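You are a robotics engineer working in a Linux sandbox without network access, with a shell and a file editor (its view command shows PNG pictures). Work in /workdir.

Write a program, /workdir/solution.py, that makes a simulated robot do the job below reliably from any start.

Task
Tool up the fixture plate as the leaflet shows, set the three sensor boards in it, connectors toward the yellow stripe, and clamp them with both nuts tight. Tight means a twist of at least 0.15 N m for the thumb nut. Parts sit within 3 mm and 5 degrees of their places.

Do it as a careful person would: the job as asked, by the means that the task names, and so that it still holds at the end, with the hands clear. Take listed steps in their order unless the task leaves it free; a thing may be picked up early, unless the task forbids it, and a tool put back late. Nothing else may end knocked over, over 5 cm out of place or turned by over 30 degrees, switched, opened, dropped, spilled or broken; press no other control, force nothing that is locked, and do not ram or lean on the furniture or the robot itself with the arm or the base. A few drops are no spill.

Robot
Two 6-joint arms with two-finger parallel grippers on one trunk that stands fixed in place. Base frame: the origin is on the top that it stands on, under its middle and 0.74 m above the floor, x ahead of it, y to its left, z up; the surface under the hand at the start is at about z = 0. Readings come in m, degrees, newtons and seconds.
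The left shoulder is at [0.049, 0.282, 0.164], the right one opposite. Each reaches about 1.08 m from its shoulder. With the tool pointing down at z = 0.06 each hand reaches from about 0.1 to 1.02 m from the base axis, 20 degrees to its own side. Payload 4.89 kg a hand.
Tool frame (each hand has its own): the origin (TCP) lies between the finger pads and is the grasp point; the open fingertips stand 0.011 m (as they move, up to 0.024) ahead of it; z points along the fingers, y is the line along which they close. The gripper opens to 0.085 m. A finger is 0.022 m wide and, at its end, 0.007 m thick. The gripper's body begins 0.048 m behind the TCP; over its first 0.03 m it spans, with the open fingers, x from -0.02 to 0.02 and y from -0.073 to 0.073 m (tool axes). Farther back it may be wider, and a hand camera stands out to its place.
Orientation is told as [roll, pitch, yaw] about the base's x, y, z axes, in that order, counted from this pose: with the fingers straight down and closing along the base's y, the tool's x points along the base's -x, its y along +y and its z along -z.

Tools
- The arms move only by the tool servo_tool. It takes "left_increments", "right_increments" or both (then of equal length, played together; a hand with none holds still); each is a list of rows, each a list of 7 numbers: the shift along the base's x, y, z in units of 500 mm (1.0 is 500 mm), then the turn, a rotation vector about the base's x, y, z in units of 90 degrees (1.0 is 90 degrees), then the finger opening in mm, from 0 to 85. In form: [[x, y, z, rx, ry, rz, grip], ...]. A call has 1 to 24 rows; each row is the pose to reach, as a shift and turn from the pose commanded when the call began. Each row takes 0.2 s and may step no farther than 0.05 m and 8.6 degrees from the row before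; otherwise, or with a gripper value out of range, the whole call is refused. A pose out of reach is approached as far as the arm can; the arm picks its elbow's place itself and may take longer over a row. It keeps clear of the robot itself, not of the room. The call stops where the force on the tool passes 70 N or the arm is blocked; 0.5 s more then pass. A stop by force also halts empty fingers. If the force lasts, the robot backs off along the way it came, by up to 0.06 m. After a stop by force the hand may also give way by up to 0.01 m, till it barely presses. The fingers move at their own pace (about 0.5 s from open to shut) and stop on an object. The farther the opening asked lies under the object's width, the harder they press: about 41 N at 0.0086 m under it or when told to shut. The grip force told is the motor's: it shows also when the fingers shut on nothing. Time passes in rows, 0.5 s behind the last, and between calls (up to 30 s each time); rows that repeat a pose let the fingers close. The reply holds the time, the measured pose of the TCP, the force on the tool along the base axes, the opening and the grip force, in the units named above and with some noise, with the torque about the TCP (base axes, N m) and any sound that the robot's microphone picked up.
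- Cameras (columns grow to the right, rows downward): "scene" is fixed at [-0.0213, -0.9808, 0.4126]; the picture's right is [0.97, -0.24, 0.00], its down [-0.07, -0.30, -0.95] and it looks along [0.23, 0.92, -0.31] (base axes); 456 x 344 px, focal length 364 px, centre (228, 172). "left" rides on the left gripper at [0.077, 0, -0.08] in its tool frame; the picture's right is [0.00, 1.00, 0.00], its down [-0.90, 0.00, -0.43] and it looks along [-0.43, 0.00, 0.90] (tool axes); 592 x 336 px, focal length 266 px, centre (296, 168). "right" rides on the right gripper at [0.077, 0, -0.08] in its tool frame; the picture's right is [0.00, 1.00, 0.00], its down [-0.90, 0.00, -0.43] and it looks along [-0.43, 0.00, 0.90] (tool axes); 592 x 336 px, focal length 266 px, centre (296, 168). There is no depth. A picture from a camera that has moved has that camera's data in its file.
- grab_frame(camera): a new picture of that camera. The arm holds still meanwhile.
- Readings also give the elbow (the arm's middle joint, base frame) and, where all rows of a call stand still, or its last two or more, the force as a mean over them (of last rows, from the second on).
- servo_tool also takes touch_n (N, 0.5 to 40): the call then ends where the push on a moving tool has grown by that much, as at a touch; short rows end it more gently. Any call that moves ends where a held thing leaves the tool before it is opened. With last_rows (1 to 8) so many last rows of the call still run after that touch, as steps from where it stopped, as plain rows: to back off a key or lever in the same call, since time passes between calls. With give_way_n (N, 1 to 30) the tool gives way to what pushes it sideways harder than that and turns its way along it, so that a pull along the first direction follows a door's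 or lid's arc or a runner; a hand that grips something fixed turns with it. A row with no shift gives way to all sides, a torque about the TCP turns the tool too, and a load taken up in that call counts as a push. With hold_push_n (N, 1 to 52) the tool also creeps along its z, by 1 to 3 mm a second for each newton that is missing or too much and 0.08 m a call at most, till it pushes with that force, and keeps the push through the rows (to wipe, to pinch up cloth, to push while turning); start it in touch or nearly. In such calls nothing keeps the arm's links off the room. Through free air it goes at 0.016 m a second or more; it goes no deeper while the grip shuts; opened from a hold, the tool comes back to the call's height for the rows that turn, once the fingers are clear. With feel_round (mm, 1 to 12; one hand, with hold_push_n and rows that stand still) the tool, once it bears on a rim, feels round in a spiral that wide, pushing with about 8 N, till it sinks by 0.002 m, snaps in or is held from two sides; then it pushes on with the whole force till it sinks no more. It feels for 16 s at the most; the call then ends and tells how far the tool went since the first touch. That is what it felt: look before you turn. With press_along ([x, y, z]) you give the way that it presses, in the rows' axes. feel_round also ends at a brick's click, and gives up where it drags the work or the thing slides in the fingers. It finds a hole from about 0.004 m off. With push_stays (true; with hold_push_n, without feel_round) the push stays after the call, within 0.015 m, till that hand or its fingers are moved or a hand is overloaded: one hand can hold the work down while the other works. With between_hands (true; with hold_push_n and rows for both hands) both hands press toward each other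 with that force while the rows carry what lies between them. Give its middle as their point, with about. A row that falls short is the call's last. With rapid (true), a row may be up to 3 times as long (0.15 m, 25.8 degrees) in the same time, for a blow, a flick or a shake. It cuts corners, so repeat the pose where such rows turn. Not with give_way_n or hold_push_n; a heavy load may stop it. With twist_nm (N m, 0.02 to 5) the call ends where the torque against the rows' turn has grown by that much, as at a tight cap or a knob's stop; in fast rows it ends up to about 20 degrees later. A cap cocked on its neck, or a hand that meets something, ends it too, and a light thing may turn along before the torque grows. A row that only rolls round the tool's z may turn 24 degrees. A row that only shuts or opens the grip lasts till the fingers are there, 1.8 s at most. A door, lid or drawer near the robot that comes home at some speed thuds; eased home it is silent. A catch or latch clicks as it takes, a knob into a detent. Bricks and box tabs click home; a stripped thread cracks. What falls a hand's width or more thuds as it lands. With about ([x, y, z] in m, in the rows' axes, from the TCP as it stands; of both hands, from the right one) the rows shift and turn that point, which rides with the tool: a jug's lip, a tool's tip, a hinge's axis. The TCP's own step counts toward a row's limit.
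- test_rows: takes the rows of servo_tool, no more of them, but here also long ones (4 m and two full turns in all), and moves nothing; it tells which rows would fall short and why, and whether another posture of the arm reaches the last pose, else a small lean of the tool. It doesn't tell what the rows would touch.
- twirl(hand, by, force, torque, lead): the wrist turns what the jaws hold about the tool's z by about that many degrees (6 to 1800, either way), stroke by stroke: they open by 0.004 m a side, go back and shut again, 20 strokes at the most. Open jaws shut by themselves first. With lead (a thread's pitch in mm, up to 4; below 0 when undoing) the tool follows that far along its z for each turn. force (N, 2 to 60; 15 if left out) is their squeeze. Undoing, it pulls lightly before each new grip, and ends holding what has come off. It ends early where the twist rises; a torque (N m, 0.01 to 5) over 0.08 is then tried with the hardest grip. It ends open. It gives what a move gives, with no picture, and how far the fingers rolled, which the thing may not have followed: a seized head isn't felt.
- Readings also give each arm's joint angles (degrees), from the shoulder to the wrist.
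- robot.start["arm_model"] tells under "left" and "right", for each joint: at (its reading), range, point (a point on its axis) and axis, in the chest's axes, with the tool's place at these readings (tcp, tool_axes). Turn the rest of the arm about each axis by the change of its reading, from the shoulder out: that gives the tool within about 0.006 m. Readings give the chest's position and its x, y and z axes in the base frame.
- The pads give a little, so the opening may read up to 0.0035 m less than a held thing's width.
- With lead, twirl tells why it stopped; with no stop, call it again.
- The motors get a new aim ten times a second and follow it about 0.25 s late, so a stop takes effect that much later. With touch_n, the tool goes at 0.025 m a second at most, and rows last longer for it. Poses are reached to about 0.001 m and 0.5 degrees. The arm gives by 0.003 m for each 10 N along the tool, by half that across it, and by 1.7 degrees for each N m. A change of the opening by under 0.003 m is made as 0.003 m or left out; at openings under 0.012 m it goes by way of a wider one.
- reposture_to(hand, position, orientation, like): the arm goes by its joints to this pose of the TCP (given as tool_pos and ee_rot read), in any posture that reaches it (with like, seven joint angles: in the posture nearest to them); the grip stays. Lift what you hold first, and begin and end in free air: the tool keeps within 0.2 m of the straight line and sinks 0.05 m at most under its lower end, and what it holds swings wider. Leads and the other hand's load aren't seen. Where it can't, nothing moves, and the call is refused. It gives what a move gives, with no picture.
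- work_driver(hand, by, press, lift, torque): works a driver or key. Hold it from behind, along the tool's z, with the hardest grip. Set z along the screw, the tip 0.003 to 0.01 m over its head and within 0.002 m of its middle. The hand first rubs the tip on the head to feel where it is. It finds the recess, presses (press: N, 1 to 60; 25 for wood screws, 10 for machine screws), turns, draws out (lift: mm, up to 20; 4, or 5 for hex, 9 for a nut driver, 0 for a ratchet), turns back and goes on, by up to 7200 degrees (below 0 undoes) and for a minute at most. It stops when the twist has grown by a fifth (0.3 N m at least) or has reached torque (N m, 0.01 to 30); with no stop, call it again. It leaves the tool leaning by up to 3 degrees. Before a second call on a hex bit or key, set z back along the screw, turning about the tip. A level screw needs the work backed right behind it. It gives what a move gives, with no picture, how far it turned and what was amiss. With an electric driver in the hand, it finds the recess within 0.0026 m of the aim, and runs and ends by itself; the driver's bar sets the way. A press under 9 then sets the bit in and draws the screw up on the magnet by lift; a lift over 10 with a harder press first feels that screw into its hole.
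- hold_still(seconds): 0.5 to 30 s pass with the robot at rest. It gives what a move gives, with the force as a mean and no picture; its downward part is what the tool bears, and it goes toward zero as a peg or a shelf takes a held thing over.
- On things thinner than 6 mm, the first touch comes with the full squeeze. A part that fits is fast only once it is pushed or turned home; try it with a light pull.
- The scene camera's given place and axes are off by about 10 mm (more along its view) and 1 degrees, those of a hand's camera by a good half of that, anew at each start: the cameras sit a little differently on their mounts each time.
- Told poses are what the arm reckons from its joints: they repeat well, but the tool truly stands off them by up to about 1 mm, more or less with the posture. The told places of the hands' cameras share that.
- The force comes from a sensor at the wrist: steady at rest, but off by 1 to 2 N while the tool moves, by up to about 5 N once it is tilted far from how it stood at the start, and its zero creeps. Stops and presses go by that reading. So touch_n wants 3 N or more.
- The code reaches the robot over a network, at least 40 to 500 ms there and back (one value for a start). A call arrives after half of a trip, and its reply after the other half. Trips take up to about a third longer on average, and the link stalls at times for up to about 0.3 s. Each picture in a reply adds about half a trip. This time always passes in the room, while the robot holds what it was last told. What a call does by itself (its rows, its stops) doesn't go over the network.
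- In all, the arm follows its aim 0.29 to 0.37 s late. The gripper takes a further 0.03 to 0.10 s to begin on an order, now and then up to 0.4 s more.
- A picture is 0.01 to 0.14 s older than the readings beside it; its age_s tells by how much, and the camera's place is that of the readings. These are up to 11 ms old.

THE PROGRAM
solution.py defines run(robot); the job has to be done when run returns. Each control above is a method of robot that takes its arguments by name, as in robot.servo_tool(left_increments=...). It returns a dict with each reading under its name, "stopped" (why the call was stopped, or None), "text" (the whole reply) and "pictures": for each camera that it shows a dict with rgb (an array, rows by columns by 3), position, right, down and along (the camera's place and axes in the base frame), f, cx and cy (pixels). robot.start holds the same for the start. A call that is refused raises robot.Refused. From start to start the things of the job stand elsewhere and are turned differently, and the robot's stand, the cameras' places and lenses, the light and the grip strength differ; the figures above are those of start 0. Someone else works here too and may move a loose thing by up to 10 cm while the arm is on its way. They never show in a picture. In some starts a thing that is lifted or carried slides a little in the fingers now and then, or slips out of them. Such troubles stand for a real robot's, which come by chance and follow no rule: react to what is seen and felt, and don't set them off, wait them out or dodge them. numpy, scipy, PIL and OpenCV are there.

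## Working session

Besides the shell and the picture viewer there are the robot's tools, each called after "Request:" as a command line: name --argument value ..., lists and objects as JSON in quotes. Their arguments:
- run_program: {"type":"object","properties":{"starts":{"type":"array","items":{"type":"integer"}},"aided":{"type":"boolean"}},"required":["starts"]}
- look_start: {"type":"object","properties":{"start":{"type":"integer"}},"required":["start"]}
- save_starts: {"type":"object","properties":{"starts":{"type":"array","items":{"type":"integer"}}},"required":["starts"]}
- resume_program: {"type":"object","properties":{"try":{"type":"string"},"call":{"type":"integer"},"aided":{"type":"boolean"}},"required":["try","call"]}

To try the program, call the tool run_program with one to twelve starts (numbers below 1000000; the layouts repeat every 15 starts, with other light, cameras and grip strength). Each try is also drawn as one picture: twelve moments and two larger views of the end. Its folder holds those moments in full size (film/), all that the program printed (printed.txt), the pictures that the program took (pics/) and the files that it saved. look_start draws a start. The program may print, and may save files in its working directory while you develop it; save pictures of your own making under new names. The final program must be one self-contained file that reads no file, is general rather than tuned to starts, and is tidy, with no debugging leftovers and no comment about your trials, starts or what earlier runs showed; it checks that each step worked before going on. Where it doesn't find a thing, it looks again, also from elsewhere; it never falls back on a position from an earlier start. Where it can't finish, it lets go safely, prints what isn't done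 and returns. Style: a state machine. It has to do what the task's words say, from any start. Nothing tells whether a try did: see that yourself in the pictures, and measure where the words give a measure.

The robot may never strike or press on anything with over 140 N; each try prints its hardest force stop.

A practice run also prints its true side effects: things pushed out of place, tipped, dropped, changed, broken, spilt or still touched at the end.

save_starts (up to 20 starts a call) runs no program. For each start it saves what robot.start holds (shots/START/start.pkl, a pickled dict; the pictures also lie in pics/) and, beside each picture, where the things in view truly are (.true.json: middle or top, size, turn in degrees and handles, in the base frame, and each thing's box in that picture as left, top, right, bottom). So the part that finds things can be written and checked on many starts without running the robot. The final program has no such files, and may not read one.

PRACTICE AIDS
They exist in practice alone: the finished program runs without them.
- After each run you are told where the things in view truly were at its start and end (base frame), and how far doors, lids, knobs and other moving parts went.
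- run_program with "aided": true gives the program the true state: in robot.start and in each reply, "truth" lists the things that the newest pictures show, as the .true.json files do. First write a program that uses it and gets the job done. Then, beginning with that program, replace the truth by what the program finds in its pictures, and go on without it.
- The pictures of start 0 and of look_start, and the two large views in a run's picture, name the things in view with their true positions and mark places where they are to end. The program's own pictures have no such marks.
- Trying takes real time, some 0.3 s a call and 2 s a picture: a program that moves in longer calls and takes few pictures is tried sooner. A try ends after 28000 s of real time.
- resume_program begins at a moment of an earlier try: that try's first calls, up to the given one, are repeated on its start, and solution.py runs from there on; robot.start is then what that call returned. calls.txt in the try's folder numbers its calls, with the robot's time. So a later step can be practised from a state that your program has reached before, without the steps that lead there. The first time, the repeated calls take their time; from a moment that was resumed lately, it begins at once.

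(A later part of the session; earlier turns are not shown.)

```bash
cd /workdir && cat src/g_route.py src/h_find.py src/i_world.py
```

```text
# --------------------------------------------------------------------------------------
# Ways through free air
# --------------------------------------------------------------------------------------

MAST = np.array([(0.0, 0.0, z) for z in np.arange(0.0, 0.21, 0.04)] + [(-0.02, 0.0, 0.26), (-0.04, 0.0, 0.32)])
LEAST_ROOM, AMPLE_ROOM, WAY_MARGIN, CEILING = 0.025, 0.07, 0.012, 0.42
# Places by which a way may lead: x, y toward the arm's own side, and the hand's yaw.
DETOURS = ((0.36, 0.12, 0), (0.52, 0.40, 0), (0.30, -0.10, -45), (0.40, 0.70, 45))


def carried(tools, points):
    """Points in the tool's axes, taken to each of the tool poses."""
    tools = np.asarray(tools)
    return points @ tools[:, :3, :3].transpose(0, 2, 1) + tools[:, None, :3, 3]


def room_for(arm, tools, relief, other_at_rest=False, load=None):
    """For each pose: how far the arm stays from the robot's own bulk and from the ends of its reach.

    It is 0 where the arm cannot take the pose. The points of a load need less room than the arm.
    """
    angles, rooms = [arm.kinematics.joints(tool) for tool in tools], np.zeros(len(tools))
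    able = [k for k, q in enumerate(angles) if q is not None]
    if not able:
        return rooms
    angles = np.array([angles[k] for k in able])
    centres, radii, links = arm.kinematics.balls(angles)
    far_centres, far_radii, far_links = arm.other.bulk(other_at_rest)

    def gap(places, sizes, other_places, other_sizes):
        apart = np.linalg.norm(places[:, :, None] - other_places[..., None, :, :], axis=-1)
        return (apart - np.reshape(sizes, (-1, 1)) - other_sizes).min(axis=(1, 2))

    def balls(first, last=7):
        chosen = (links >= first) & (links <= last)
        return centres[:, chosen], radii[chosen]

    gaps = [gap(*balls(4), *balls(0, 2)), gap(*balls(7), *balls(3, 3)) + 0.01,
            gap(*balls(2), far_centres, far_radii) + 0.005, gap(*balls(3), MAST, 0.0),
            LEAST_ROOM + np.minimum(0.004 * (158.0 - angles[:, 2]), 0.002 * (angles[:, 2] - 12.0))]
    if load is not None:
        points = carried(tools, load[::len(load) // 40 + 1])[able]
        gaps += [gap(points, 0.0, *bulk) + 0.015 for bulk in (balls(1, 3), (far_centres[far_links > 0], far_radii[far_links > 0]))]
    rooms[able] = np.min(gaps, axis=0) * relief.clears(balls(4, 5)[0] - 0.03 * UP, 0.04, 0.02)
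    return rooms


def hand_clears(tools, opening, relief, margin, above=None, load=None):
    """For each pose: whether the hand, and the points of what it holds, keep clear of the relief."""
    fingers = finger_shape(round(opening / MM)).skin(0.004 if margin < 0.005 else 0.008)
    points = fingers if load is None else np.vstack([fingers, load])
    return (relief.clears(carried(tools, points), margin, above)
            & relief.clears(carried(tools, PALM.skin(0.012)), max(margin, WAY_MARGIN)))


def sweep(arm, start, goal):
    """Poses along which the joints turn evenly while the height changes evenly, or None."""
    first, last = arm.kinematics.joints(start), arm.kinematics.joints(goal)
    if first is None or last is None:
        return None
    count = 2 + math.ceil(max(np.abs(last - first).max() / 4.0, distance(start, goal) / 0.015))
    tools = arm.kinematics.tools(np.linspace(first, last, count))
    tools[:, 2, 3] = np.linspace(start[2, 3], goal[2, 3], count)
    tools[0], tools[-1] = start, goal
    return list(tools)


def climb(arm, tool, opening, relief, load):
    """Poses that lead up from a pose, veering off where straight up would be tight for the arm."""
    poses, veers = [tool], [pose(0.02 * turn("z", yaw)[:3, 0]) for yaw in range(0, 360, 45)]
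    while poses[-1][2, 3] < CEILING:
        options = [raised(poses[-1], 0.015)]
        rooms = room_for(arm, options, relief, load=load)
        if rooms[0] < AMPLE_ROOM:
            aside = [veer @ options[0] for veer in veers]
            clear = hand_clears(aside, opening, relief, WAY_MARGIN, load=load)
            options, rooms = options + aside, np.append(rooms, (room_for(arm, aside, relief, load=load) - 0.003) * clear)
        if rooms.max() < LEAST_ROOM:
            break
        poses.append(options[rooms.argmax()])
    return poses


def routes(arm, start, goal, opening, relief, load=None):
    """Yields clear ways from start to goal, the lowest first, each with its room and as legs."""
    def up_to(poses, height):
        return poses[:1 + sum(tool[2, 3] < height - 0.005 for tool in poses)]

    climbs = [climb(arm, tool, opening, relief, load) for tool in (start, goal)]
    lowest = min(start[2, 3], goal[2, 3])
    for detour in [[]] + [[hand_pose((x, y * arm.sign, 0.0), yaw * arm.sign)] for x, y, yaw in DETOURS]:
        for height in np.arange(max(lowest, 0.14), CEILING, 0.06) if detour else np.arange(lowest, max(lowest + MM, CEILING), 0.015):
            up, down = (up_to(poses, height) for poses in climbs)
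            stops = [up[-1], *(raised(tool, height) for tool in detour), down[-1]]
            if not hand_clears(stops, opening, relief, WAY_MARGIN, load=load).all():
                continue
            across = [sweep(arm, a, b) for a, b in zip(stops, stops[1:])]
            if all(leg is not None and hand_clears(leg, opening, relief, WAY_MARGIN, load=load).all() for leg in across):
                legs = [up, *across, down[::-1]]
                room = room_for(arm, [tool for leg in legs for tool in leg[::2]][1:], relief, load=load).min()
                if room >= LEAST_ROOM:
                    yield room, legs


def rows_along(start, legs, stride):
    """The legs thinned out to rows, with a pause at each corner."""
    rows = [start]
    for leg in legs:
        if distance(leg[-1], rows[-1]) < MM and angle_between(leg[-1], rows[-1]) < 1.0 and leg is not legs[-1]:
            continue
        if len(rows) > 1:
            rows.append(rows[-1])
        for tool, following in zip(leg, leg[1:] + [None]):
            if following is None or distance(following, rows[-1]) > stride or angle_between(following, rows[-1]) > 7.5:
                rows += straight(rows[-1], tool, stride)
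    return rows[1:]


def travel(arm, goal, relief, load=None):
    """Takes the hand to a pose; returns False if there is no way or the move was stopped."""
    for room, legs in itertools.islice(routes(arm, arm.aim, goal, max(arm.gap, arm.opening), relief, load), 8):
        rows = rows_along(arm.aim, legs, 0.045 if load is None else 0.03)
        if room >= AMPLE_ROOM or arm.reaches(rows):
            return arm.follow(rows + [goal])
    return False


# --------------------------------------------------------------------------------------
# Finding the plate and the parts
# --------------------------------------------------------------------------------------

GREY = ("pale", "dark")
COLOURS = {"pin": GREY, "block": ("red",), "board": ("green",), "sleeve": ("yellow",), "bar": ("dark",), "nut": GREY}
OUTLINES = {"pin": (0.014,), "block": (0.026, 0.060), "board": (0.080, 0.050), "sleeve": (0.018,),
            "bar": (0.022, 0.302), "nut": (0.025,)}
LEVELS = {"pin": 0.020, "block": 0.012, "board": 0.010, "sleeve": 0.012, "bar": 0.009, "nut": 0.016}
ROUND = ("pin", "sleeve", "nut")


def find_plate(views):
    """The plate's rough pose from its yellow stripe and its edges, or None."""
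    best = None
    for view in views:
        mask = cv2.morphologyEx(view.colours["yellow"].astype(np.uint8), cv2.MORPH_CLOSE, disc(2))
        for contour in cv2.findContours(mask, cv2.RETR_EXTERNAL, cv2.CHAIN_APPROX_NONE)[0]:
            middle, sides, angle = cv2.minAreaRect(view.on_level(contour[:, 0], PLATE_TOP)[:, :2].astype(np.float32) / MM)
            if not (195 < max(sides) < 240 and 10 < min(sides) < 30):
                continue
            for flip in (0, 180):
                yaw = angle + flip + (90 if sides[0] > sides[1] else 0)
                start = flat(middle[0] * MM, middle[1] * MM, PLATE_TOP, yaw) @ flat(-0.0785, 0)
                fit = Fit(PLATE, slide([view], PLATE, start, 0.010)[1], [view], spread(10 * MM, 0.5, 3.0), (8, 6, 4, 3, 2))
                if fit.support > 0.6 and (best is None or fit.count > best.count):
                    best = fit
    return None if best is None else levelled(best.frame, PLATE_TOP)


def levelled(frame, height):
    return flat(frame[0, 3], frame[1, 3], height, yaw_of(frame))


def colour_share(views, colours, level, plate):
    """For each cell of the grid: the share of the pictures that show one of the colours there."""
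    hits, seen = np.zeros(GRID_SIZE, np.float32), np.full(GRID_SIZE, 0.2, np.float32)
    for view in views:
        usable = view.open & ~view.covered(plate) if level < PLATE_TOP else view.open
        mask = np.any([view.colours[name] for name in colours], axis=0) & usable
        hits += on_grid(view, mask.astype(np.float32), level)
        seen += on_grid(view, usable.astype(np.float32), level)
    return hits / seen


@functools.lru_cache(maxsize=None)
def stencils(outline):
    """Pairs of a yaw and a filter that answers to a patch of that outline with a bare border."""
    reach = math.ceil((math.hypot(*outline) / 2 + 0.012) / CELL)
    x, y = np.mgrid[-reach:reach + 1, -reach:reach + 1] * CELL
    result = []
    for yaw in [0.0] if len(outline) == 1 else np.arange(0.0, 180.0, 3.0 if max(outline) > 0.1 else 15.0):
        c, s = math.cos(math.radians(yaw)), math.sin(math.radians(yaw))
        outside = (np.hypot(x, y) - outline[0] / 2 if len(outline) == 1 else
                   np.maximum(np.abs(c * x + s * y) - outline[0] / 2, np.abs(c * y - s * x) - outline[1] / 2))
        inner, border = outside < 0.0, (outside > 0.003) & (outside < 0.011)
        result.append((yaw, np.float32(inner / inner.sum() - border / border.sum())))
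    return result


def patches(share, outline, area, most):
    """The best places for an outline on a map of shares, as (response, x, y, yaw)."""
    best, yaws, found = np.zeros_like(share), np.zeros_like(share), []
    for yaw, stencil in stencils(outline):
        response = cv2.filter2D(share, -1, stencil, borderType=cv2.BORDER_CONSTANT) * area
        best, yaws = np.maximum(best, response), np.where(response > best, np.float32(yaw), yaws)
    while len(found) < most and best.max() > 0.2:
        row, column = np.unravel_index(best.argmax(), best.shape)
        found.append((float(best[row, column]), *(GRID_ORIGIN + CELL * np.array([row, column])), float(yaws[row, column])))
        cv2.circle(best, (int(column), int(row)), round(max(0.012, 0.45 * max(outline)) / CELL), 0.0, -1)
    return found


def best_views(views, kind, frame, others, most):
    """The nearest pictures in which a part of that kind shows at that pose."""
    points, ranked = apply(frame, SHAPES[kind].skin(0.02)), []
    for view in views:
        seen = view.shows(points, others)
        if seen.mean() > 0.4:
            columns, rows = view.project(points[seen])[0].round().astype(int).T
            if view.open[rows, columns].mean() > 0.8:
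                ranked.append((view.project(frame[:3, 3])[1] / seen.mean(), view))
    return [view for _, view in sorted(ranked, key=lambda pair: pair[0])[:most]]


def freedom(kind, shift):
    """How far a loose part may lie from a guess of its pose. Only boards lie on other things."""
    if kind == "board":
        return spread((shift, shift, 0.008), 8.0, 8.0)
    return spread((shift, shift, 0.1 * MM), 0.05, 0.05 if kind in ROUND else 6.0)


def identify(views, kind, x, y, yaw, others):
    """The best fit of an upright part to a patch of its colour, or None."""
    shape = SHAPES[kind]
    views = best_views(views, kind, flat(x, y, 0.0, yaw), others, 5)
    if not views:
        return None
    turns = {"block": (-5, 3, 175, 183), "board": (-5, 3, 175, 183), "bar": (-1, 1)}.get(kind, (0,))
    leans = ((0.0, 0), (0.009, 0), (0.018, 0), (0.018, 15), (0.018, -15)) if kind == "board" else ((0.0, 0),)
    starts = [flat(x, y, height, yaw + more) @ turn("y", lean) for more in turns for height, lean in leans]
    ranked = sorted((slide(views[:4], shape, start, 0.009, others, 60) for start in starts), key=lambda found: -found[0])
    return settle(kind, [start for _, start in ranked[:4]], views, freedom(kind, 0.004), others)


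def settle(kind, starts, views, deviation, others):
    """The best of the fits from several starts; a board's printed lines call for more starts."""
    def best_from(frames):
        return max((Fit(SHAPES[kind], frame, views, deviation, (4, 3, 2, 1.5), others) for frame in frames),
                   key=lambda fit: fit.support)

    best = best_from(starts)
    if kind == "board" and best.support > 0.35:
        best = best_from([best.frame @ flat(x * 0.004, y * 0.004, 0.0, 3 * yaw)
                          for x, y, yaw in np.vstack([np.zeros(3), np.eye(3), -np.eye(3)])])
    return best


def find_parts(views, kinds, plate, known, area):
    """Upright parts in an area of the table beside the known things, as (kind, pose), the best first."""
    found = []
    for kind, count in kinds.items():
        share = colour_share(views, COLOURS[kind], LEVELS[kind], plate)
        for response, x, y, yaw in patches(np.minimum(1.0, share * (1.7 if kind == "board" else 1.0)), OUTLINES[kind], area, count + 2):
            fit = identify(views, kind, x, y, yaw, [(PLATE, plate)])
            if fit is not None:
                found.append((response * fit.support, kind, fit))
    kept, taken = [], list(known)
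    for score, kind, fit in sorted(found, key=lambda entry: -entry[0] - 0.1 * (entry[1] not in ROUND)):
        middle = apply(fit.frame, [(0.0, 0.0, 0.012 if kind in ROUND else 0.001)])
        if score > 0.2 and not any(shape.contains(apply(inverse(frame), middle), 0.004)[0] for shape, frame in taken):
            kept.append((kind, fit.frame))
            taken.append((SHAPES[kind], fit.frame))
    return kept


# --------------------------------------------------------------------------------------
# The parts, their seats and the ways to grip them
# --------------------------------------------------------------------------------------

class Seat:
    """A part's place in the plate's axes; the part begins to engage entry above it."""

    def __init__(self, kind, place, entry):
        self.kind, self.place, self.entry = kind, place, entry
        self.part, self.tight = None, False


def leaflet_steps():
    """The seats in the order of the leaflet."""
    return ([Seat("pin", flat(0, y, -PEG), PEG) for y in SLOTS]
            + [Seat("block", flat(side * 0.0475, y, 0, 90 + 90 * side), DOWEL_HEIGHT) for y in SLOTS for side in (-1, 1)]
            + [Seat("board", flat(0, y, LEDGE), 0.007) for y in SLOTS]
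            + [Seat("sleeve", flat(0, y), 0.039) for y in STUDS]
            + [Seat("bar", flat(0, 0, 0.016), 0.020)]
            + [Seat("nut", flat(0, y, 0.031), 0.007) for y in STUDS])


class Part:
    def __init__(self, kind, frame):
        self.kind, self.shape, self.frame = kind, SHAPES[kind], frame
        self.seat, self.inspected = None, False

    @property
    def upward(self):
        """The stance that the part is nearest to."""
        return max(STANCES[self.kind], key=lambda upward: self.frame[2, :3] @ upward)

    @property
    def up(self):
        return self.frame[:3, :3] @ self.upward

    @property
    def middle(self):
        return apply(self.frame, self.shape.middle)

    @property
    def on_plate(self):
        return self.middle[2] > PLATE_TOP


# The ways in which a part can lie, each as the direction in its own axes that points up.
UPRIGHT, INVERTED, ON_BACK, ON_FRONT, LEANING = (0, 0, 1), (0, 0, -1), (1, 0, 0), (-1, 0, 0), (0.848, 0, 0.530)
STANCES = {"pin": (UPRIGHT, INVERTED, ON_BACK), "block": (UPRIGHT, INVERTED, ON_BACK, ON_FRONT, (0, 1, 0), (0, -1, 0)),
           "board": (UPRIGHT, INVERTED), "sleeve": (UPRIGHT, ON_BACK), "bar": (UPRIGHT, INVERTED, ON_BACK),
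           "nut": (UPRIGHT, INVERTED, ON_BACK, LEANING)}
# The stances by way of which a part that lies upside down can be set upright.
HALF_WAY = {"pin": (ON_BACK,), "block": (ON_BACK, ON_FRONT), "nut": (ON_BACK, LEANING)}
END_OVER_END = pose(2 * SHAPES["sleeve"].middle[2] * UP) @ turn("x", 180)


@functools.lru_cache(maxsize=None)
def stance(kind, upward):
    """The pose of a part that lies over the origin with that axis of its own pointing up."""
    lean = turn("x", 90 * upward[1]) @ turn("y", -math.degrees(math.atan2(upward[0], upward[2])))
    x, y, _ = apply(lean, SHAPES[kind].middle)
    return pose((-x, -y, -apply(lean, SHAPES[kind].skin(0.002))[:, 2].min())) @ lean


def twins(kind, frame):
    """The poses in which a part looks as it does in this one."""
    if kind in ROUND and abs(frame[2, 2]) > 0.87:
        return [frame @ turn("z", yaw) for yaw in range(0, 360, 15)]
    other_way = {"bar": [turn("z", 180)], "sleeve": [END_OVER_END]}.get(kind, [])
    return [frame] + [frame @ change for change in other_way]


def plain_twin(kind, frame):
    """Of the poses in which a part looks the same, the one that has its own z and x axes highest."""
    if kind == "sleeve" and frame[2, 2] < 0:
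        frame = frame @ END_OVER_END
    if kind in ROUND:
        return frame @ turn("z", math.degrees(math.atan2(frame[2, 1], frame[2, 0])))
    return frame @ turn("z", 180) if kind == "bar" and frame[2, 0] < 0 else frame


Grip = collections.namedtuple("Grip", "tool width cost")

# Where the fingertips go on an upright part, the hand's yaws, the width and a cost.
SEATING_HOLDS = {
    "pin": [((0, 0, 0.0115), (0,), 0.014, 0)],
    "block": [((0, 0, 0.003), (0, 180), 0.060, 0)] + [((0, y, 0.003), (90, 270), 0.026, 5 + abs(y) / MM) for y in (0, -0.012, 0.012)],
    "board": [((0.019, 0, 0.004), (0, 180), 0.032, 0)],
    "sleeve": [((0, 0, 0.004), (0,), 0.018, 0)],
    "bar": [((0, 0.034, 0.004), (90, 270), 0.022, 0)],
    "nut": [((0, 0, 0.009), (0,), 0.0252, 0)]}

# The middle between two faces that can be pinched, the yaw of a hand that does so, the width and a cost.
FACES = {
    "pin": [((0, 0, 0.017), 0, 0.014, 0)],
    "block": [((0, 0, 0.0105), 0, 0.060, 0)] + [((0, y, 0.007), 90, 0.026, abs(y) / MM) for y in (0, -0.018, 0.018)],
    "board": [((0.025, 0, 0.007), 0, 0.032, 0), ((0.025, 0, 0.007), 90, 0.011, 10), ((-0.022, -0.011, 0.006), 0, 0.008, 40),
              ((-0.022, -0.011, 0.006), 90, 0.008, 40)],
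    "sleeve": [((0, 0, 0.0095), 0, 0.018, 0)],
    "bar": [((0, y, 0.009), 90, 0.022, abs(y) / MM) for y in (0, -0.03, 0.03, -0.06, 0.06)],
    "nut": [((0, 0, 0.014), 0, 0.0252, 0)]}


def seating_grips(kind):
    """The grips from straight above with which a part can be put into its seat."""
    return [Grip(hand_pose(np.add(tips, (0, 0, fingertip(width))), yaw), width, cost)
            for tips, yaws, width, cost in SEATING_HOLDS[kind] for yaw in yaws]


@functools.lru_cache(maxsize=None)
def moving_grips(kind, before, after):
    """The grips with which a part can be taken from one stance and set down in another."""
    shape, grips = SHAPES[kind], []
    pad = np.array([(x, 0.0, -z) for x in np.arange(-0.010, 0.011, 0.002) for z in np.arange(0.001, 0.03, 0.002)])
    for middle, yaw, width, cost in FACES[kind]:
        fingers, tip = finger_shape(round(width / MM) + 6).skin(0.008), fingertip(width)
        for flip, pitch, aside in itertools.product((0, 180), range(-180, 180, 15), (0.0, -0.005, 0.005, -0.010, 0.010)):
            centred = hand_pose(middle, yaw + flip, pitch)
            leans = [tilt_of(stance(kind, upward) @ centred @ DOWN) for upward in (before, after)]
            if max(leans) > 61:
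                continue
            for bite in np.arange(0.008, -0.009, -0.002):
                tool = centred @ pose((aside, 0.0, bite - tip))
                points = apply(tool, fingers) + tool[:3, 2] * (tip - fingertip(width + 0.006))
                if (all(apply(stance(kind, upward), points)[:, 2].min() > 0.002 for upward in (before, after))
                        and not shape.contains(points, 0.0015).any()):
                    touching = [shape.contains(apply(tool, pad + (0, side * (width / 2 - 0.0012), tip))) for side in (-1, 1)]
                    on_axis = np.abs(apply(tool, pad + (0, 0, tip)) - middle).max(axis=1).min() < 0.003
                    area = min(map(np.sum, touching))
                    if area >= 6 and on_axis:
                        grips.append(Grip(tool, width, cost + 0.6 * max(leans) + 200 / area + abs(aside) / MM))
                    break
    return grips


class World:
    """What is known of the table: the plate, the parts, the seats and all that stands about."""

    def __init__(self, plate):
        self.plate, self.terrain = plate, Terrain()
        self.parts, self.seats = [], leaflet_steps()
        self.explained = np.zeros(GRID_SIZE, bool)
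        self.scenery, self.first_views = None, []

    def learn(self, views=()):
        """Brings the scenery up to date; it leaves out every place where a part has been found."""
        self.terrain.carve(views, self.plate)
        propped = [part for part in self.parts if part.kind == "board" and part.frame[2, 3] > 0.008]
        self.explained |= footprint(self.things(), 0.005) | footprint([(part.shape, part.frame) for part in propped], 0.016)
        self.scenery = self.terrain.heights(self.explained)
        stamp(self.scenery, PLATE, self.plate)

    def table(self):
        """The mask of the table's top, with the narrow things that lie on it."""
        floor = cv2.morphologyEx(self.terrain.floor().astype(np.uint8), cv2.MORPH_OPEN, disc(4))
        return cv2.dilate(floor, disc(0.04 / CELL)).astype(bool)

    def whole_table(self):
        """The mask of the table's top with all that is on it."""
        mask = self.table().astype(np.uint8)
        return cv2.fillConvexPoly(mask, cv2.convexHull(cv2.findNonZero(mask)), 1).astype(bool)

    def things(self, *without):
        return [(PLATE, self.plate)] + [(part.shape, part.frame) for part in self.parts if part not in without]

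    def relief(self, *without, lowest=0.0):
        heights = np.maximum(self.scenery, np.float32(lowest))
        for shape, frame in self.things(*without)[1:]:
            stamp(heights, shape, frame)
        return Relief(heights)

    def loose(self, kind=None):
        return [part for part in self.parts if part.seat is None and kind in (None, part.kind)]

    def open_seats(self, kind=None):
        return [seat for seat in self.seats if seat.part is None and kind in (None, seat.kind)]

    def seat_at(self, kind, frame):
        """The open seat in which a part with that pose sits, or None. A nut counts anywhere on its thread."""
        for seat in self.open_seats(kind):
            place = self.plate @ seat.place
            off = frame[:3, 3] - place[:3, 3]
            if (np.hypot(*off[:2]) < 0.003 and -0.004 < off[2] < 0.003 + seat.entry * (kind == "nut")
                    and min(angle_between(frame, twin) for twin in twins(kind, place)) < (11.0 if kind in ROUND else 3.5)):
                return seat
        return None
```

```bash
cd /workdir && cat src/j_plan.py src/k_locate.py src/l_see.py
```

```text
# --------------------------------------------------------------------------------------
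# Choosing a hand, a grip and a goal
# --------------------------------------------------------------------------------------

HOVER = 0.05
# The play of each open finger, the room that it keeps to other things, and a cost.
CLEARANCES = ((0.005, 0.006, 0), (0.004, 0.004, 15), (0.003, 0.002, 40))

Pick = collections.namedtuple("Pick", "arm part frame grip opening way_out cost")
Goal = collections.namedtuple("Goal", "frame seat opening cost")


def clearances(tools, width, relief):
    """For each pose of the hand: the widest opening that is clear, or 0, and its cost."""
    tools = np.asarray(tools)
    openings, costs, left = np.zeros(len(tools)), np.zeros(len(tools)), np.arange(len(tools))
    for play, margin, cost in reversed(CLEARANCES):
        if len(left):
            left = left[hand_clears(tools[left], width + 2 * play, relief, margin, 0.001)]
            openings[left], costs[left] = width + 2 * play, cost
    return openings, costs


def tightness(arm, tools, relief):
    """A cost that grows as the arm comes near the robot's own bulk, or None if it comes too near."""
    room = room_for(arm, tools, relief, other_at_rest=True).min()
    return None if room < LEAST_ROOM else 1.5 * max(0.0, AMPLE_ROOM - room) / MM


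def cheapest_first(options, surcharge):
    """Yields options by their cost, with a surcharge that is worked out only as far as needed."""
    queue = [(option.cost, number, False, option) for number, option in enumerate(options)]
    heapq.heapify(queue)
    while queue:
        cost, number, final, option = heapq.heappop(queue)
        if final:
            yield option._replace(cost=cost)
        elif (more := surcharge(option)) is not None:
            heapq.heappush(queue, (cost + more, number, True, option))


class Planner:
    """Plans the moving of one part. Poses that the robot has turned down are not planned again."""

    def __init__(self, world, part, refused):
        self.world, self.part, self.refused = world, part, refused
        self.relief = world.relief(part)

    def allowed(self, arm, tool):
        return not any(arm is other and distance(tool, bad) < 0.012 and angle_between(tool, bad) < 10 for other, bad in self.refused)

    def ways_out(self):
        """Level shifts that free the part from under the plate's rim; none is needed mostly."""
        part, plate = self.part, self.world.plate
        points = apply(inverse(plate) @ part.frame, part.shape.skin(0.004))

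        def free(shift, margin):
            return (np.abs((points + shift)[:, :2]) > np.add(PLATE_HALF, margin)).any(axis=1).all()

        if points[:, 2].min() > -0.02 or free(np.zeros(3), 0.0015):
            return [np.zeros(3)]
        ways = []
        for yaw in range(0, 360, 30):
            shifts = (turn("z", yaw)[:3, 0] * length for length in np.arange(0.003, 0.06, 0.003))
            ways += [plate[:3, :3] @ shift for shift in itertools.islice((s for s in shifts if free(s, 0.004)), 1)]
        loose = Relief(np.where(footprint([(PLATE, plate)], 0.003), np.float32(0), self.relief.heights))
        inner = apply(part.frame, part.shape.skin(0.004))
        return sorted(ways, key=lambda way: np.linalg.norm(way) + 0.1 * (not loose.clears(inner + way + 0.002 * UP, 0.002, 0.0)))

    def picks(self, arms, grips):
        """Yields the ways to pick the part up, the best first."""
        part, ways, options = self.part, self.ways_out(), []
        skin = apply(inverse(self.world.plate) @ part.frame, part.shape.skin(0.02))
        for width in {grip.width for grip in grips}:
            pairs = [(frame, grip) for frame in twins(part.kind, part.frame) for grip in grips if grip.width == width]
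            openings, costs = clearances([frame @ grip.tool for frame, grip in pairs], width, self.relief)
            options += [Pick(arm, part, frame, grip, opening, None, cost + grip.cost + 12 * rank)
                        for (frame, grip), opening, cost in zip(pairs, openings, costs) if opening
                        for rank, arm in enumerate(arms)]

        def way_out(pick):
            tool = pick.frame @ pick.grip.tool
            return next((way for way in ways if hand_clears([pose(way) @ tool, pose(0.02 * part.up) @ tool], pick.grip.width,
                                                            self.relief, 0.002, 0.001).all()), None)

        def surcharge(pick):
            arm, tool = pick.arm, pick.frame @ pick.grip.tool
            hover = pose(HOVER * part.up) @ tool
            tight = tightness(arm, [tool, hover], self.relief) if self.allowed(arm, tool) else None
            if tight is None or way_out(pick) is None:
                return None
            hidden = PLATE.hides(apply(inverse(self.world.plate), (hover @ arm.mount)[:3, 3]), skin).mean()
            return tight + 80 * hidden + 0.04 * abs(arm.kinematics.joints(tool)[5] - arm.angles[5])

        return (pick._replace(way_out=way_out(pick)) for pick in cheapest_first(options, surcharge))

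    def _goals(self, arm, grip, places, start):
        """The feasible ones of (pose, seat, cost) triples as goals, the best first."""
        openings, costs = clearances([frame @ grip.tool for frame, _, _ in places], grip.width, self.relief) if places else ((), ())
        options = [Goal(frame, seat, opening, cost + more) for (frame, seat, cost), opening, more in zip(places, openings, costs) if opening]
        wrist = arm.kinematics.joints(start)

        def surcharge(goal):
            tool = goal.frame @ grip.tool
            tools = [tool, raised(tool, HOVER)]
            if goal.seat is not None and goal.seat.kind == "nut":
                tools += [tool @ turn("z", roll) for roll in range(-130, 131, 20)]
                if any(q is None or abs(q[5]) > 35 for q in [arm.kinematics.joints(tool)]):
                    return None
            tight = tightness(arm, tools, self.relief) if self.allowed(arm, tool) else None
            if tight is None or (goal.seat is not None and tight > 45):
                return None
            return tight + (0.0 if wrist is None else 0.04 * abs(arm.kinematics.joints(tool)[5] - wrist[5]))

        return cheapest_first(options, surcharge)

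    def seats(self, arm, grip, start):
        """Yields the seats that the arm can fill with that grip, the best first; for a seated part, its own."""
        seats = [self.part.seat] if self.part.seat else self.world.open_seats(self.part.kind)
        return self._goals(arm, grip, [(frame, seat, 2.0 * rank) for rank, seat in enumerate(seats)
                                       for frame in twins(seat.kind, self.world.plate @ seat.place)], start)

    @functools.lru_cache(maxsize=8)
    def bare_places(self, upward):
        """Poses on the bare table, with room all round and in reach of both hands, and their costs."""
        lying = stance(self.part.kind, upward)
        outline = apply(lying, self.part.shape.skin(0.008))[:, :2]
        room = cv2.distanceTransform((self.relief.heights == 0).astype(np.uint8), cv2.DIST_L2, 3) * CELL
        tall = cv2.distanceTransform((self.relief.heights < 0.07).astype(np.uint8), cv2.DIST_L2, 3) * CELL
        spots = np.array(list(itertools.product(np.arange(0.10, 0.56, 0.01), np.arange(-0.45, 0.451, 0.01))))
        from_bases = np.hypot(spots[:, 0] - 0.06, 0.42 - np.abs(spots[:, 1]))
        far = np.hypot(spots[:, 0] - 0.06, 0.42 + np.abs(spots[:, 1]))
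        costs = (np.maximum(0.0, 0.33 - from_bases) + np.maximum(0.0, far - 0.80) + np.maximum(0.0, 0.12 - tall[cells_of(spots)])
                 + 0.02 * np.linalg.norm(spots - self.part.middle[:2], axis=1)) / MM
        costs[np.linalg.norm(spots - self.part.middle[:2], axis=1) < 0.03] += 100
        places = []
        for yaw in range(0, 360, 15):
            least = room[cells_of(spots[:, None] + outline @ turn("z", yaw)[:2, :2].T)].min(axis=1)
            total = np.where(least > 0.012, costs + 2 * np.maximum(0.0, 0.04 - least) / MM, np.inf)
            for _ in range(4):
                best = total.argmin()
                if np.isfinite(total[best]):
                    places.append((flat(*spots[best], 0.0, yaw) @ lying, None, total[best]))
                    total[np.linalg.norm(spots - spots[best], axis=1) < 0.12] = np.inf
        return places

    def places_aside(self, arm, grip, start, upward):
        """Yields the places on the table where the arm can set the part down, the best first."""
        return self._goals(arm, grip, self.bare_places(upward), start)

    def _first(self, picks, goals_for):
        """The cheapest pair among the first picks that have a goal, or None."""
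        pairs, barren = [], set()
        for pick in picks:
            if (pick.arm, id(pick.grip)) not in barren:
                goal = next(goals_for(pick.arm, pick.grip, pick.frame @ pick.grip.tool), None)
                if goal is None:
                    barren.add((pick.arm, id(pick.grip)))
                else:
                    pairs.append((pick.cost + goal.cost, pick, goal))
            if len(pairs) >= 6 or len(barren) > 40 or (pairs and pick.cost > min(pair[0] for pair in pairs)):
                break
        return min(pairs, key=lambda pair: pair[0], default=None)

    def to_seat(self, arms):
        """A plan (cost, pick, goal) that takes the part straight to a seat, or None."""
        if self.part.upward != UPRIGHT or self.part.kind != self.world.open_seats()[0].kind:
            return None
        return self._first(self.picks(arms, seating_grips(self.part.kind)), self.seats)

    def aside(self, arms):
        """A plan that sets the part down where it is easy to take: upright, a step nearer to that, or else as it lies."""
        kind, before = self.part.kind, self.part.upward
        for after in dict.fromkeys((*(HALF_WAY.get(kind, ()) if before == INVERTED else [UPRIGHT]), before)):
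            plan = self._first(self.picks(arms, moving_grips(kind, before, after)), functools.partial(self.places_aside, upward=after))
            if plan is not None:
                return plan
        return None


# --------------------------------------------------------------------------------------
# Finding a part in any stance, on the table or on other things
# --------------------------------------------------------------------------------------

Sighting = collections.namedtuple("Sighting", "evidence agreement frame")


class Locator:
    """Looks for a part of one kind in some views, beside the things that are known."""

    CHANCE, TILE, GUESSES_PER_TILE, MOST_GUESSES = 0.2, 0.07, 4, 70

    def __init__(self, world, kind, views, without=()):
        self.world, self.kind, self.shape, self.views, self.without = world, kind, SKETCHES[kind], views, without
        self.others, self.grains = world.things(*without), {}
        self.known = self.others + [(PLATE_SKETCH, world.plate)]
        self.known += [(SKETCHES[part.kind], part.frame) for part in world.parts if part not in without]
        self.fills, self.enough = {view: view.fill(kind) for view in views}, 0.3 if kind == "board" else 0.52

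    def grain(self, view, blur):
        """A view's grain and, as a third layer, its weight: 0 at the robot and at the edges of known things."""
        if (view, blur) not in self.grains:
            weight = cv2.erode(view.open.astype(np.uint8), disc(6))
            for shape, frame in self.known if view in self.views else ():
                _, pixels, normals = edges_in_view(view, shape, frame)
                along = 2.0 * normals[:, ::-1] * (1, -1)
                cv2.polylines(weight, list(np.stack([pixels - along, pixels + along], axis=1).round().astype(np.int32)), False, 0, 2)
            self.grains[view, blur] = np.float32(np.dstack([view.grain(blur), weight]) * weight[..., None])
        return self.grains[view, blur]

    def matched(self, view, frame, blur, shifts=np.zeros((1, 3)), others=(), most=1000):
        """For each shift of the part: how many of its edge points agree with a view's grain, and how many are in sight.

        A grain that runs one way throughout, as along some long edge, counts for nothing.
        """
        edges, _, normals = edges_in_view(view, self.shape, frame, others)
        if not len(edges):
            return np.zeros((2, len(shifts)))
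        some = np.unique(np.linspace(0, len(edges) - 1, min(most, len(edges))).round().astype(int))
        back, (x, y) = inverse(view.camera), normals[some].T
        local = np.float32(apply(back @ frame, edges[some, :3]))[:, None] + np.float32(shifts @ back[:3, :3].T)
        found = view.sample(local[..., :2] * (np.float32(view.focal) / local[..., 2:]) + np.float32(view.centre), self.grain(view, blur))
        ways = np.float32([x * x - y * y, 2 * x * y])
        ways -= ways.mean(axis=1, keepdims=True) * (self.kind in ROUND)
        return np.array([ways[0] @ found[..., 0] + ways[1] @ found[..., 1], found[..., 2].sum(axis=0)]) * len(edges) / len(some)

    def judged(self, views, frame, blur=0.5):
        """A pose with the evidence for it: each edge point counts by how much better than chance it agrees."""
        total, count = sum((self.matched(view, frame, blur, others=self.others)[:, 0] for view in views), np.zeros(2))
        return Sighting((total - self.CHANCE * count) / (len(views) + 0.5), total / (count + 10.0), frame)

    def filled(self, points, others=()):
        """For each point: the share of the views that have the part's colour there."""
        hits, seen = np.zeros(len(points)), np.full(len(points), 0.2)
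        for view, fill in self.fills.items():
            shown = np.flatnonzero(view.shows(points, others))
            columns, rows = view.project(points[shown])[0].round().astype(int).T
            hits[shown] += fill[rows, columns]
            seen[shown] += view.open[rows, columns]
        return hits / seen

    def taken(self, points):
        """Which points lie in the table or in one of the known things."""
        return np.any([points[:, 2] < 0.0] + [shape.contains(apply(inverse(frame), points)) for shape, frame in self.others], axis=0)

    def places(self, area):
        """Points (x, y and the height of the part's underside) in an area where its colour shows."""
        tops = cv2.dilate(self.world.relief(*self.without).heights, disc(min(self.shape.radius, 0.04) / CELL))
        on_plate, found = footprint([(PLATE, self.world.plate)], 0.0), []
        for level in np.concatenate([np.arange(0.0, 0.025, 0.0045), np.arange(PLATE_TOP, 0.085, 0.0035)]):
            cells = np.argwhere(area & (level < tops + 0.002) & (on_plate if level >= PLATE_TOP else ~on_plate))
            places = np.column_stack([GRID_ORIGIN + CELL * cells, np.full(len(cells), level)])
            places = places[self.filled(places + self.shape.middle[2] * UP) > self.enough]
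            found.append(places[~self.taken(places + self.shape.middle[2] * UP)])
        return np.vstack(found)

    def guesses(self, places, count):
        """The poses, among all stances and yaws at some places close together, whose edges agree best."""
        centre, found, kept = places.mean(axis=0), [], []
        views = best_views(self.views, self.kind, pose(centre), (), 4)
        for upward in STANCES[self.kind] if views else ():
            span = 1 if self.kind in ROUND and upward[0] == 0 else 180 if self.kind in ("bar", "sleeve") else 360
            for yaw in np.arange(0, span, min(15.0, math.degrees(0.0035 / self.shape.radius))):
                frame = flat(*centre, yaw) @ stance(self.kind, upward)
                total, shown = sum(self.matched(view, frame, 1.0, places - centre, most=40) for view in views)
                scores = (total - self.CHANCE * shown) / (len(views) + 0.5)
                found.append((scores.max(), upward, pose(places[scores.argmax()] - centre) @ frame))
        for score, upward, frame in sorted(found, key=lambda entry: -entry[0]):
            if len(kept) < count and not any(upward == same and distance(frame, other) < 0.008 and angle_between(frame, other) < 35
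                                             for _, same, other in kept):
                kept.append((score, upward, frame))
        return kept

    def refined(self, guess, deviation):
        views = best_views(self.views, self.kind, guess, self.others, 5) or self.views[:1]
        fit = Fit(self.shape, guess, views, deviation, (4, 3, 2, 1.5), self.others, pivot=pose(apply(guess, self.shape.middle)))
        return self.judged(views, fit.frame)

    def bonus(self, frame):
        """The evidence that lies in the place alone, as nothing used to be on the bare table."""
        clutter = (self.world.scenery[cells_of(apply(frame, self.shape.skin(0.008)))] > 0).mean()
        return 8.0 if clutter < 0.1 else 0.0 if frame[2, 3] > 0.035 else -4.0

    def possible(self, frame):
        """Whether a part could lie in that pose, and its edges are not those of things that were there all along."""
        if self.world.seat_at(self.kind, frame):
            return True
        core = apply(frame, 0.7 * self.shape.skin(0.005) + 0.3 * self.shape.middle)
        if self.taken(core).mean() > 0.3 or self.filled(core, self.others).mean() < self.enough:
            return False
        earlier = [] if self.bonus(frame) > 0 else best_views(self.world.first_views, self.kind, frame, self.others[:1], 5)
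        return self.judged(earlier, frame, 1.0).agreement < 0.3

    def sightings(self, area):
        """The places in an area where the part may lie, each with its best pose, the likeliest first."""
        places, guesses, kept = self.places(area), [], []
        if len(places):
            tiles = np.unique(np.floor((places - places.min(axis=0)) / self.TILE), axis=0, return_inverse=True)[1].ravel()
            for tile in range(tiles.max() + 1):
                guesses += self.guesses(places[tiles == tile], max(self.GUESSES_PER_TILE, 16 // (tiles.max() + 1)))
        guesses.sort(key=lambda guess: -guess[0] - self.bonus(guess[2]))
        seats = [self.world.plate @ seat.place for seat in self.world.open_seats(self.kind)]
        found = ([self.refined(frame, spread(0.004, 10.0)) for _, _, frame in guesses[:self.MOST_GUESSES]]
                 + [self.refined(frame, spread(MM, 0.5)) for frame in seats if area[cells_of(apply(frame, self.shape.middle))]])
        for sighting in sorted(found, key=lambda found: -found.evidence - self.bonus(found.frame)):
            middle = apply(sighting.frame, self.shape.middle)
            if (sighting.agreement > 0.22 and all(np.linalg.norm(apply(other.frame, self.shape.middle) - middle) > 0.02 for other in kept)
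                    and self.possible(sighting.frame)):
                kept.append(sighting)
        return kept

    def pose_near(self, point):
        """The pose of the part near a point, or None. It lies level on the table or the plate if that fits as well."""
        best = next(iter(self.sightings(around(point, 0.022))), None)
        if best is None or best.agreement < (0.29 if self.kind in ("pin", "nut") else 0.5):
            return None
        part = Part(self.kind, plain_twin(self.kind, best.frame))
        if self.world.seat_at(self.kind, part.frame):
            return part.frame
        lying = stance(self.kind, part.upward)
        level = flat(*part.middle[:2], PLATE_TOP * part.on_plate, yaw_of(part.frame @ inverse(lying))) @ lying
        resting = self.refined(level, spread((0.002, 0.002, 0.1 * MM), 0.05, 5.0))
        return resting.frame if resting.evidence > 0.85 * best.evidence else part.frame

    def still_at(self, frame):
        """Whether the views show the part within a few millimetres of a pose, as far as they show that place."""
        shifts = np.array(list(itertools.product(range(-2, 3), range(-2, 3), [0]))) * MM
        total, count = sum(self.matched(view, frame, 1.0, shifts, self.others) for view in self.views)
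        return bool((total >= self.CHANCE * count).any())


# --------------------------------------------------------------------------------------
# Measuring one part from near by
# --------------------------------------------------------------------------------------

CONVINCING = 0.55


def measure_loose(world, part, views):
    """The pose of an upright board, or of another part upright on the table, at about its known place, or None."""
    others, best = world.things(part), None
    if part.upward != UPRIGHT or (part.kind != "board" and (part.frame[2, 3] > 0.003 or tilt_of(part.frame) > 3.0)):
        return None
    if part.kind == "board":
        start = slide(views, part.shape, part.frame, 0.006, others)[1]
        best = settle("board", [start, part.frame], views, freedom("board", 0.004), others)
        if abs(best.frame[2, 3]) > 0.003 or tilt_of(best.frame) > 3.0:
            return best.frame if best.support > 0.8 * CONVINCING else None
    lying = part.frame if best is None else levelled(best.frame, 0.0)
    spins = (0,) if part.kind in ROUND or best is not None else (-1, 0, 1) if part.kind == "bar" else (-4, 0, 4)
    start = max((slide(views, part.shape, lying @ turn("z", spin), 0.006, others) for spin in spins), key=lambda found: found[0])[1]
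    best = Fit(part.shape, start, views, spread((0.004, 0.004, 0.1 * MM), 0.05, 0.05 if part.kind in ROUND else 6.0), (4, 3, 2, 1.5), others)
    return best.frame if best.support > CONVINCING * (0.8 if part.kind == "board" else 1.0) else None


def plate_offset(world, view, others):
    """How far the plate shows from its known pose in a view: the arm's error in that posture."""
    deviation = spread((0.7 * MM, 0.7 * MM, 0.15 * MM), 0.04, 0.15)
    fit = Fit(PLATE, view.arm.plate, [view], deviation, (4, 3, 2), others[1:])
    return levelled(fit.frame, PLATE_TOP) @ inverse(world.plate)


def measure_held(part, held, view, height_known=False):
    """A part's pose in the tool's axes.

    One picture cannot tell a shift along the tool's x from a slide along its z. A small offset
    is taken as the former; a large one as the latter, unless a touch has told the height.
    """
    def fit(x, z, pitch, starts):
        deviation = np.append(np.array([x, 0.1, z]) * MM, np.radians([0.1, pitch, 0.3]))
        return max((Fit(SHAPES_OVER_PLATE[part.kind], view.tool @ pose(start) @ held, [view], deviation, (5, 3, 2, 1.5),
                        expected=view.tool @ held, pivot=view.tool) for start in starts), key=lambda found: found.support)

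    steps, pitch = np.arange(-0.006, 0.0091, 0.003), 0.7 if part.kind in ROUND else 3.0
    if height_known:
        best = fit(3.0, 0.3, pitch, [(step, 0, 0) for step in steps[:-1]])
    else:
        best, slid = fit(0.8, 0.4, 0.5, [(0, 0, 0)]), fit(0.5, 5.0, pitch, [(0, 0, step) for step in steps])
        if slid.support > best.support + 0.1 or abs((inverse(view.tool) @ slid.frame - held)[2, 3]) > 0.002:
            best = slid
    return inverse(view.tool) @ best.frame if best.support > 0.4 else held


def sits(world, part, place, view):
    """Whether a view shows the part in that place on the plate."""
    shape, others = SHAPES_OVER_PLATE[part.kind], world.things(part)
    place = plate_offset(world, view, others + [(shape, place)]) @ place
    deviation = spread((0.7 * MM, 0.7 * MM, 0.005), 0.5 if part.kind in ROUND else 2.0, 0.05 if part.kind in ROUND else 2.0)
    fits = [Fit(shape, place, [view], np.minimum(deviation, spread(0.7 * MM, 2.0)), (4, 3, 2, 1.5), others)]
    fits += [Fit(shape, raised(place, height), [view], deviation, (4, 3, 2, 1.5), others, place) for height in (0.0, 0.004, 0.008)]
    best = max((fit for fit in fits if fit is fits[0] or fit.frame[2, 3] > place[2, 3] - 0.003), key=lambda fit: fit.support)
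    off = difference(best.frame, place)
    return best.support > 0.4 and np.hypot(*off[:2]) < 0.0025 and off[2] < 0.0028 and angle_between(best.frame, place) < 3.5
```

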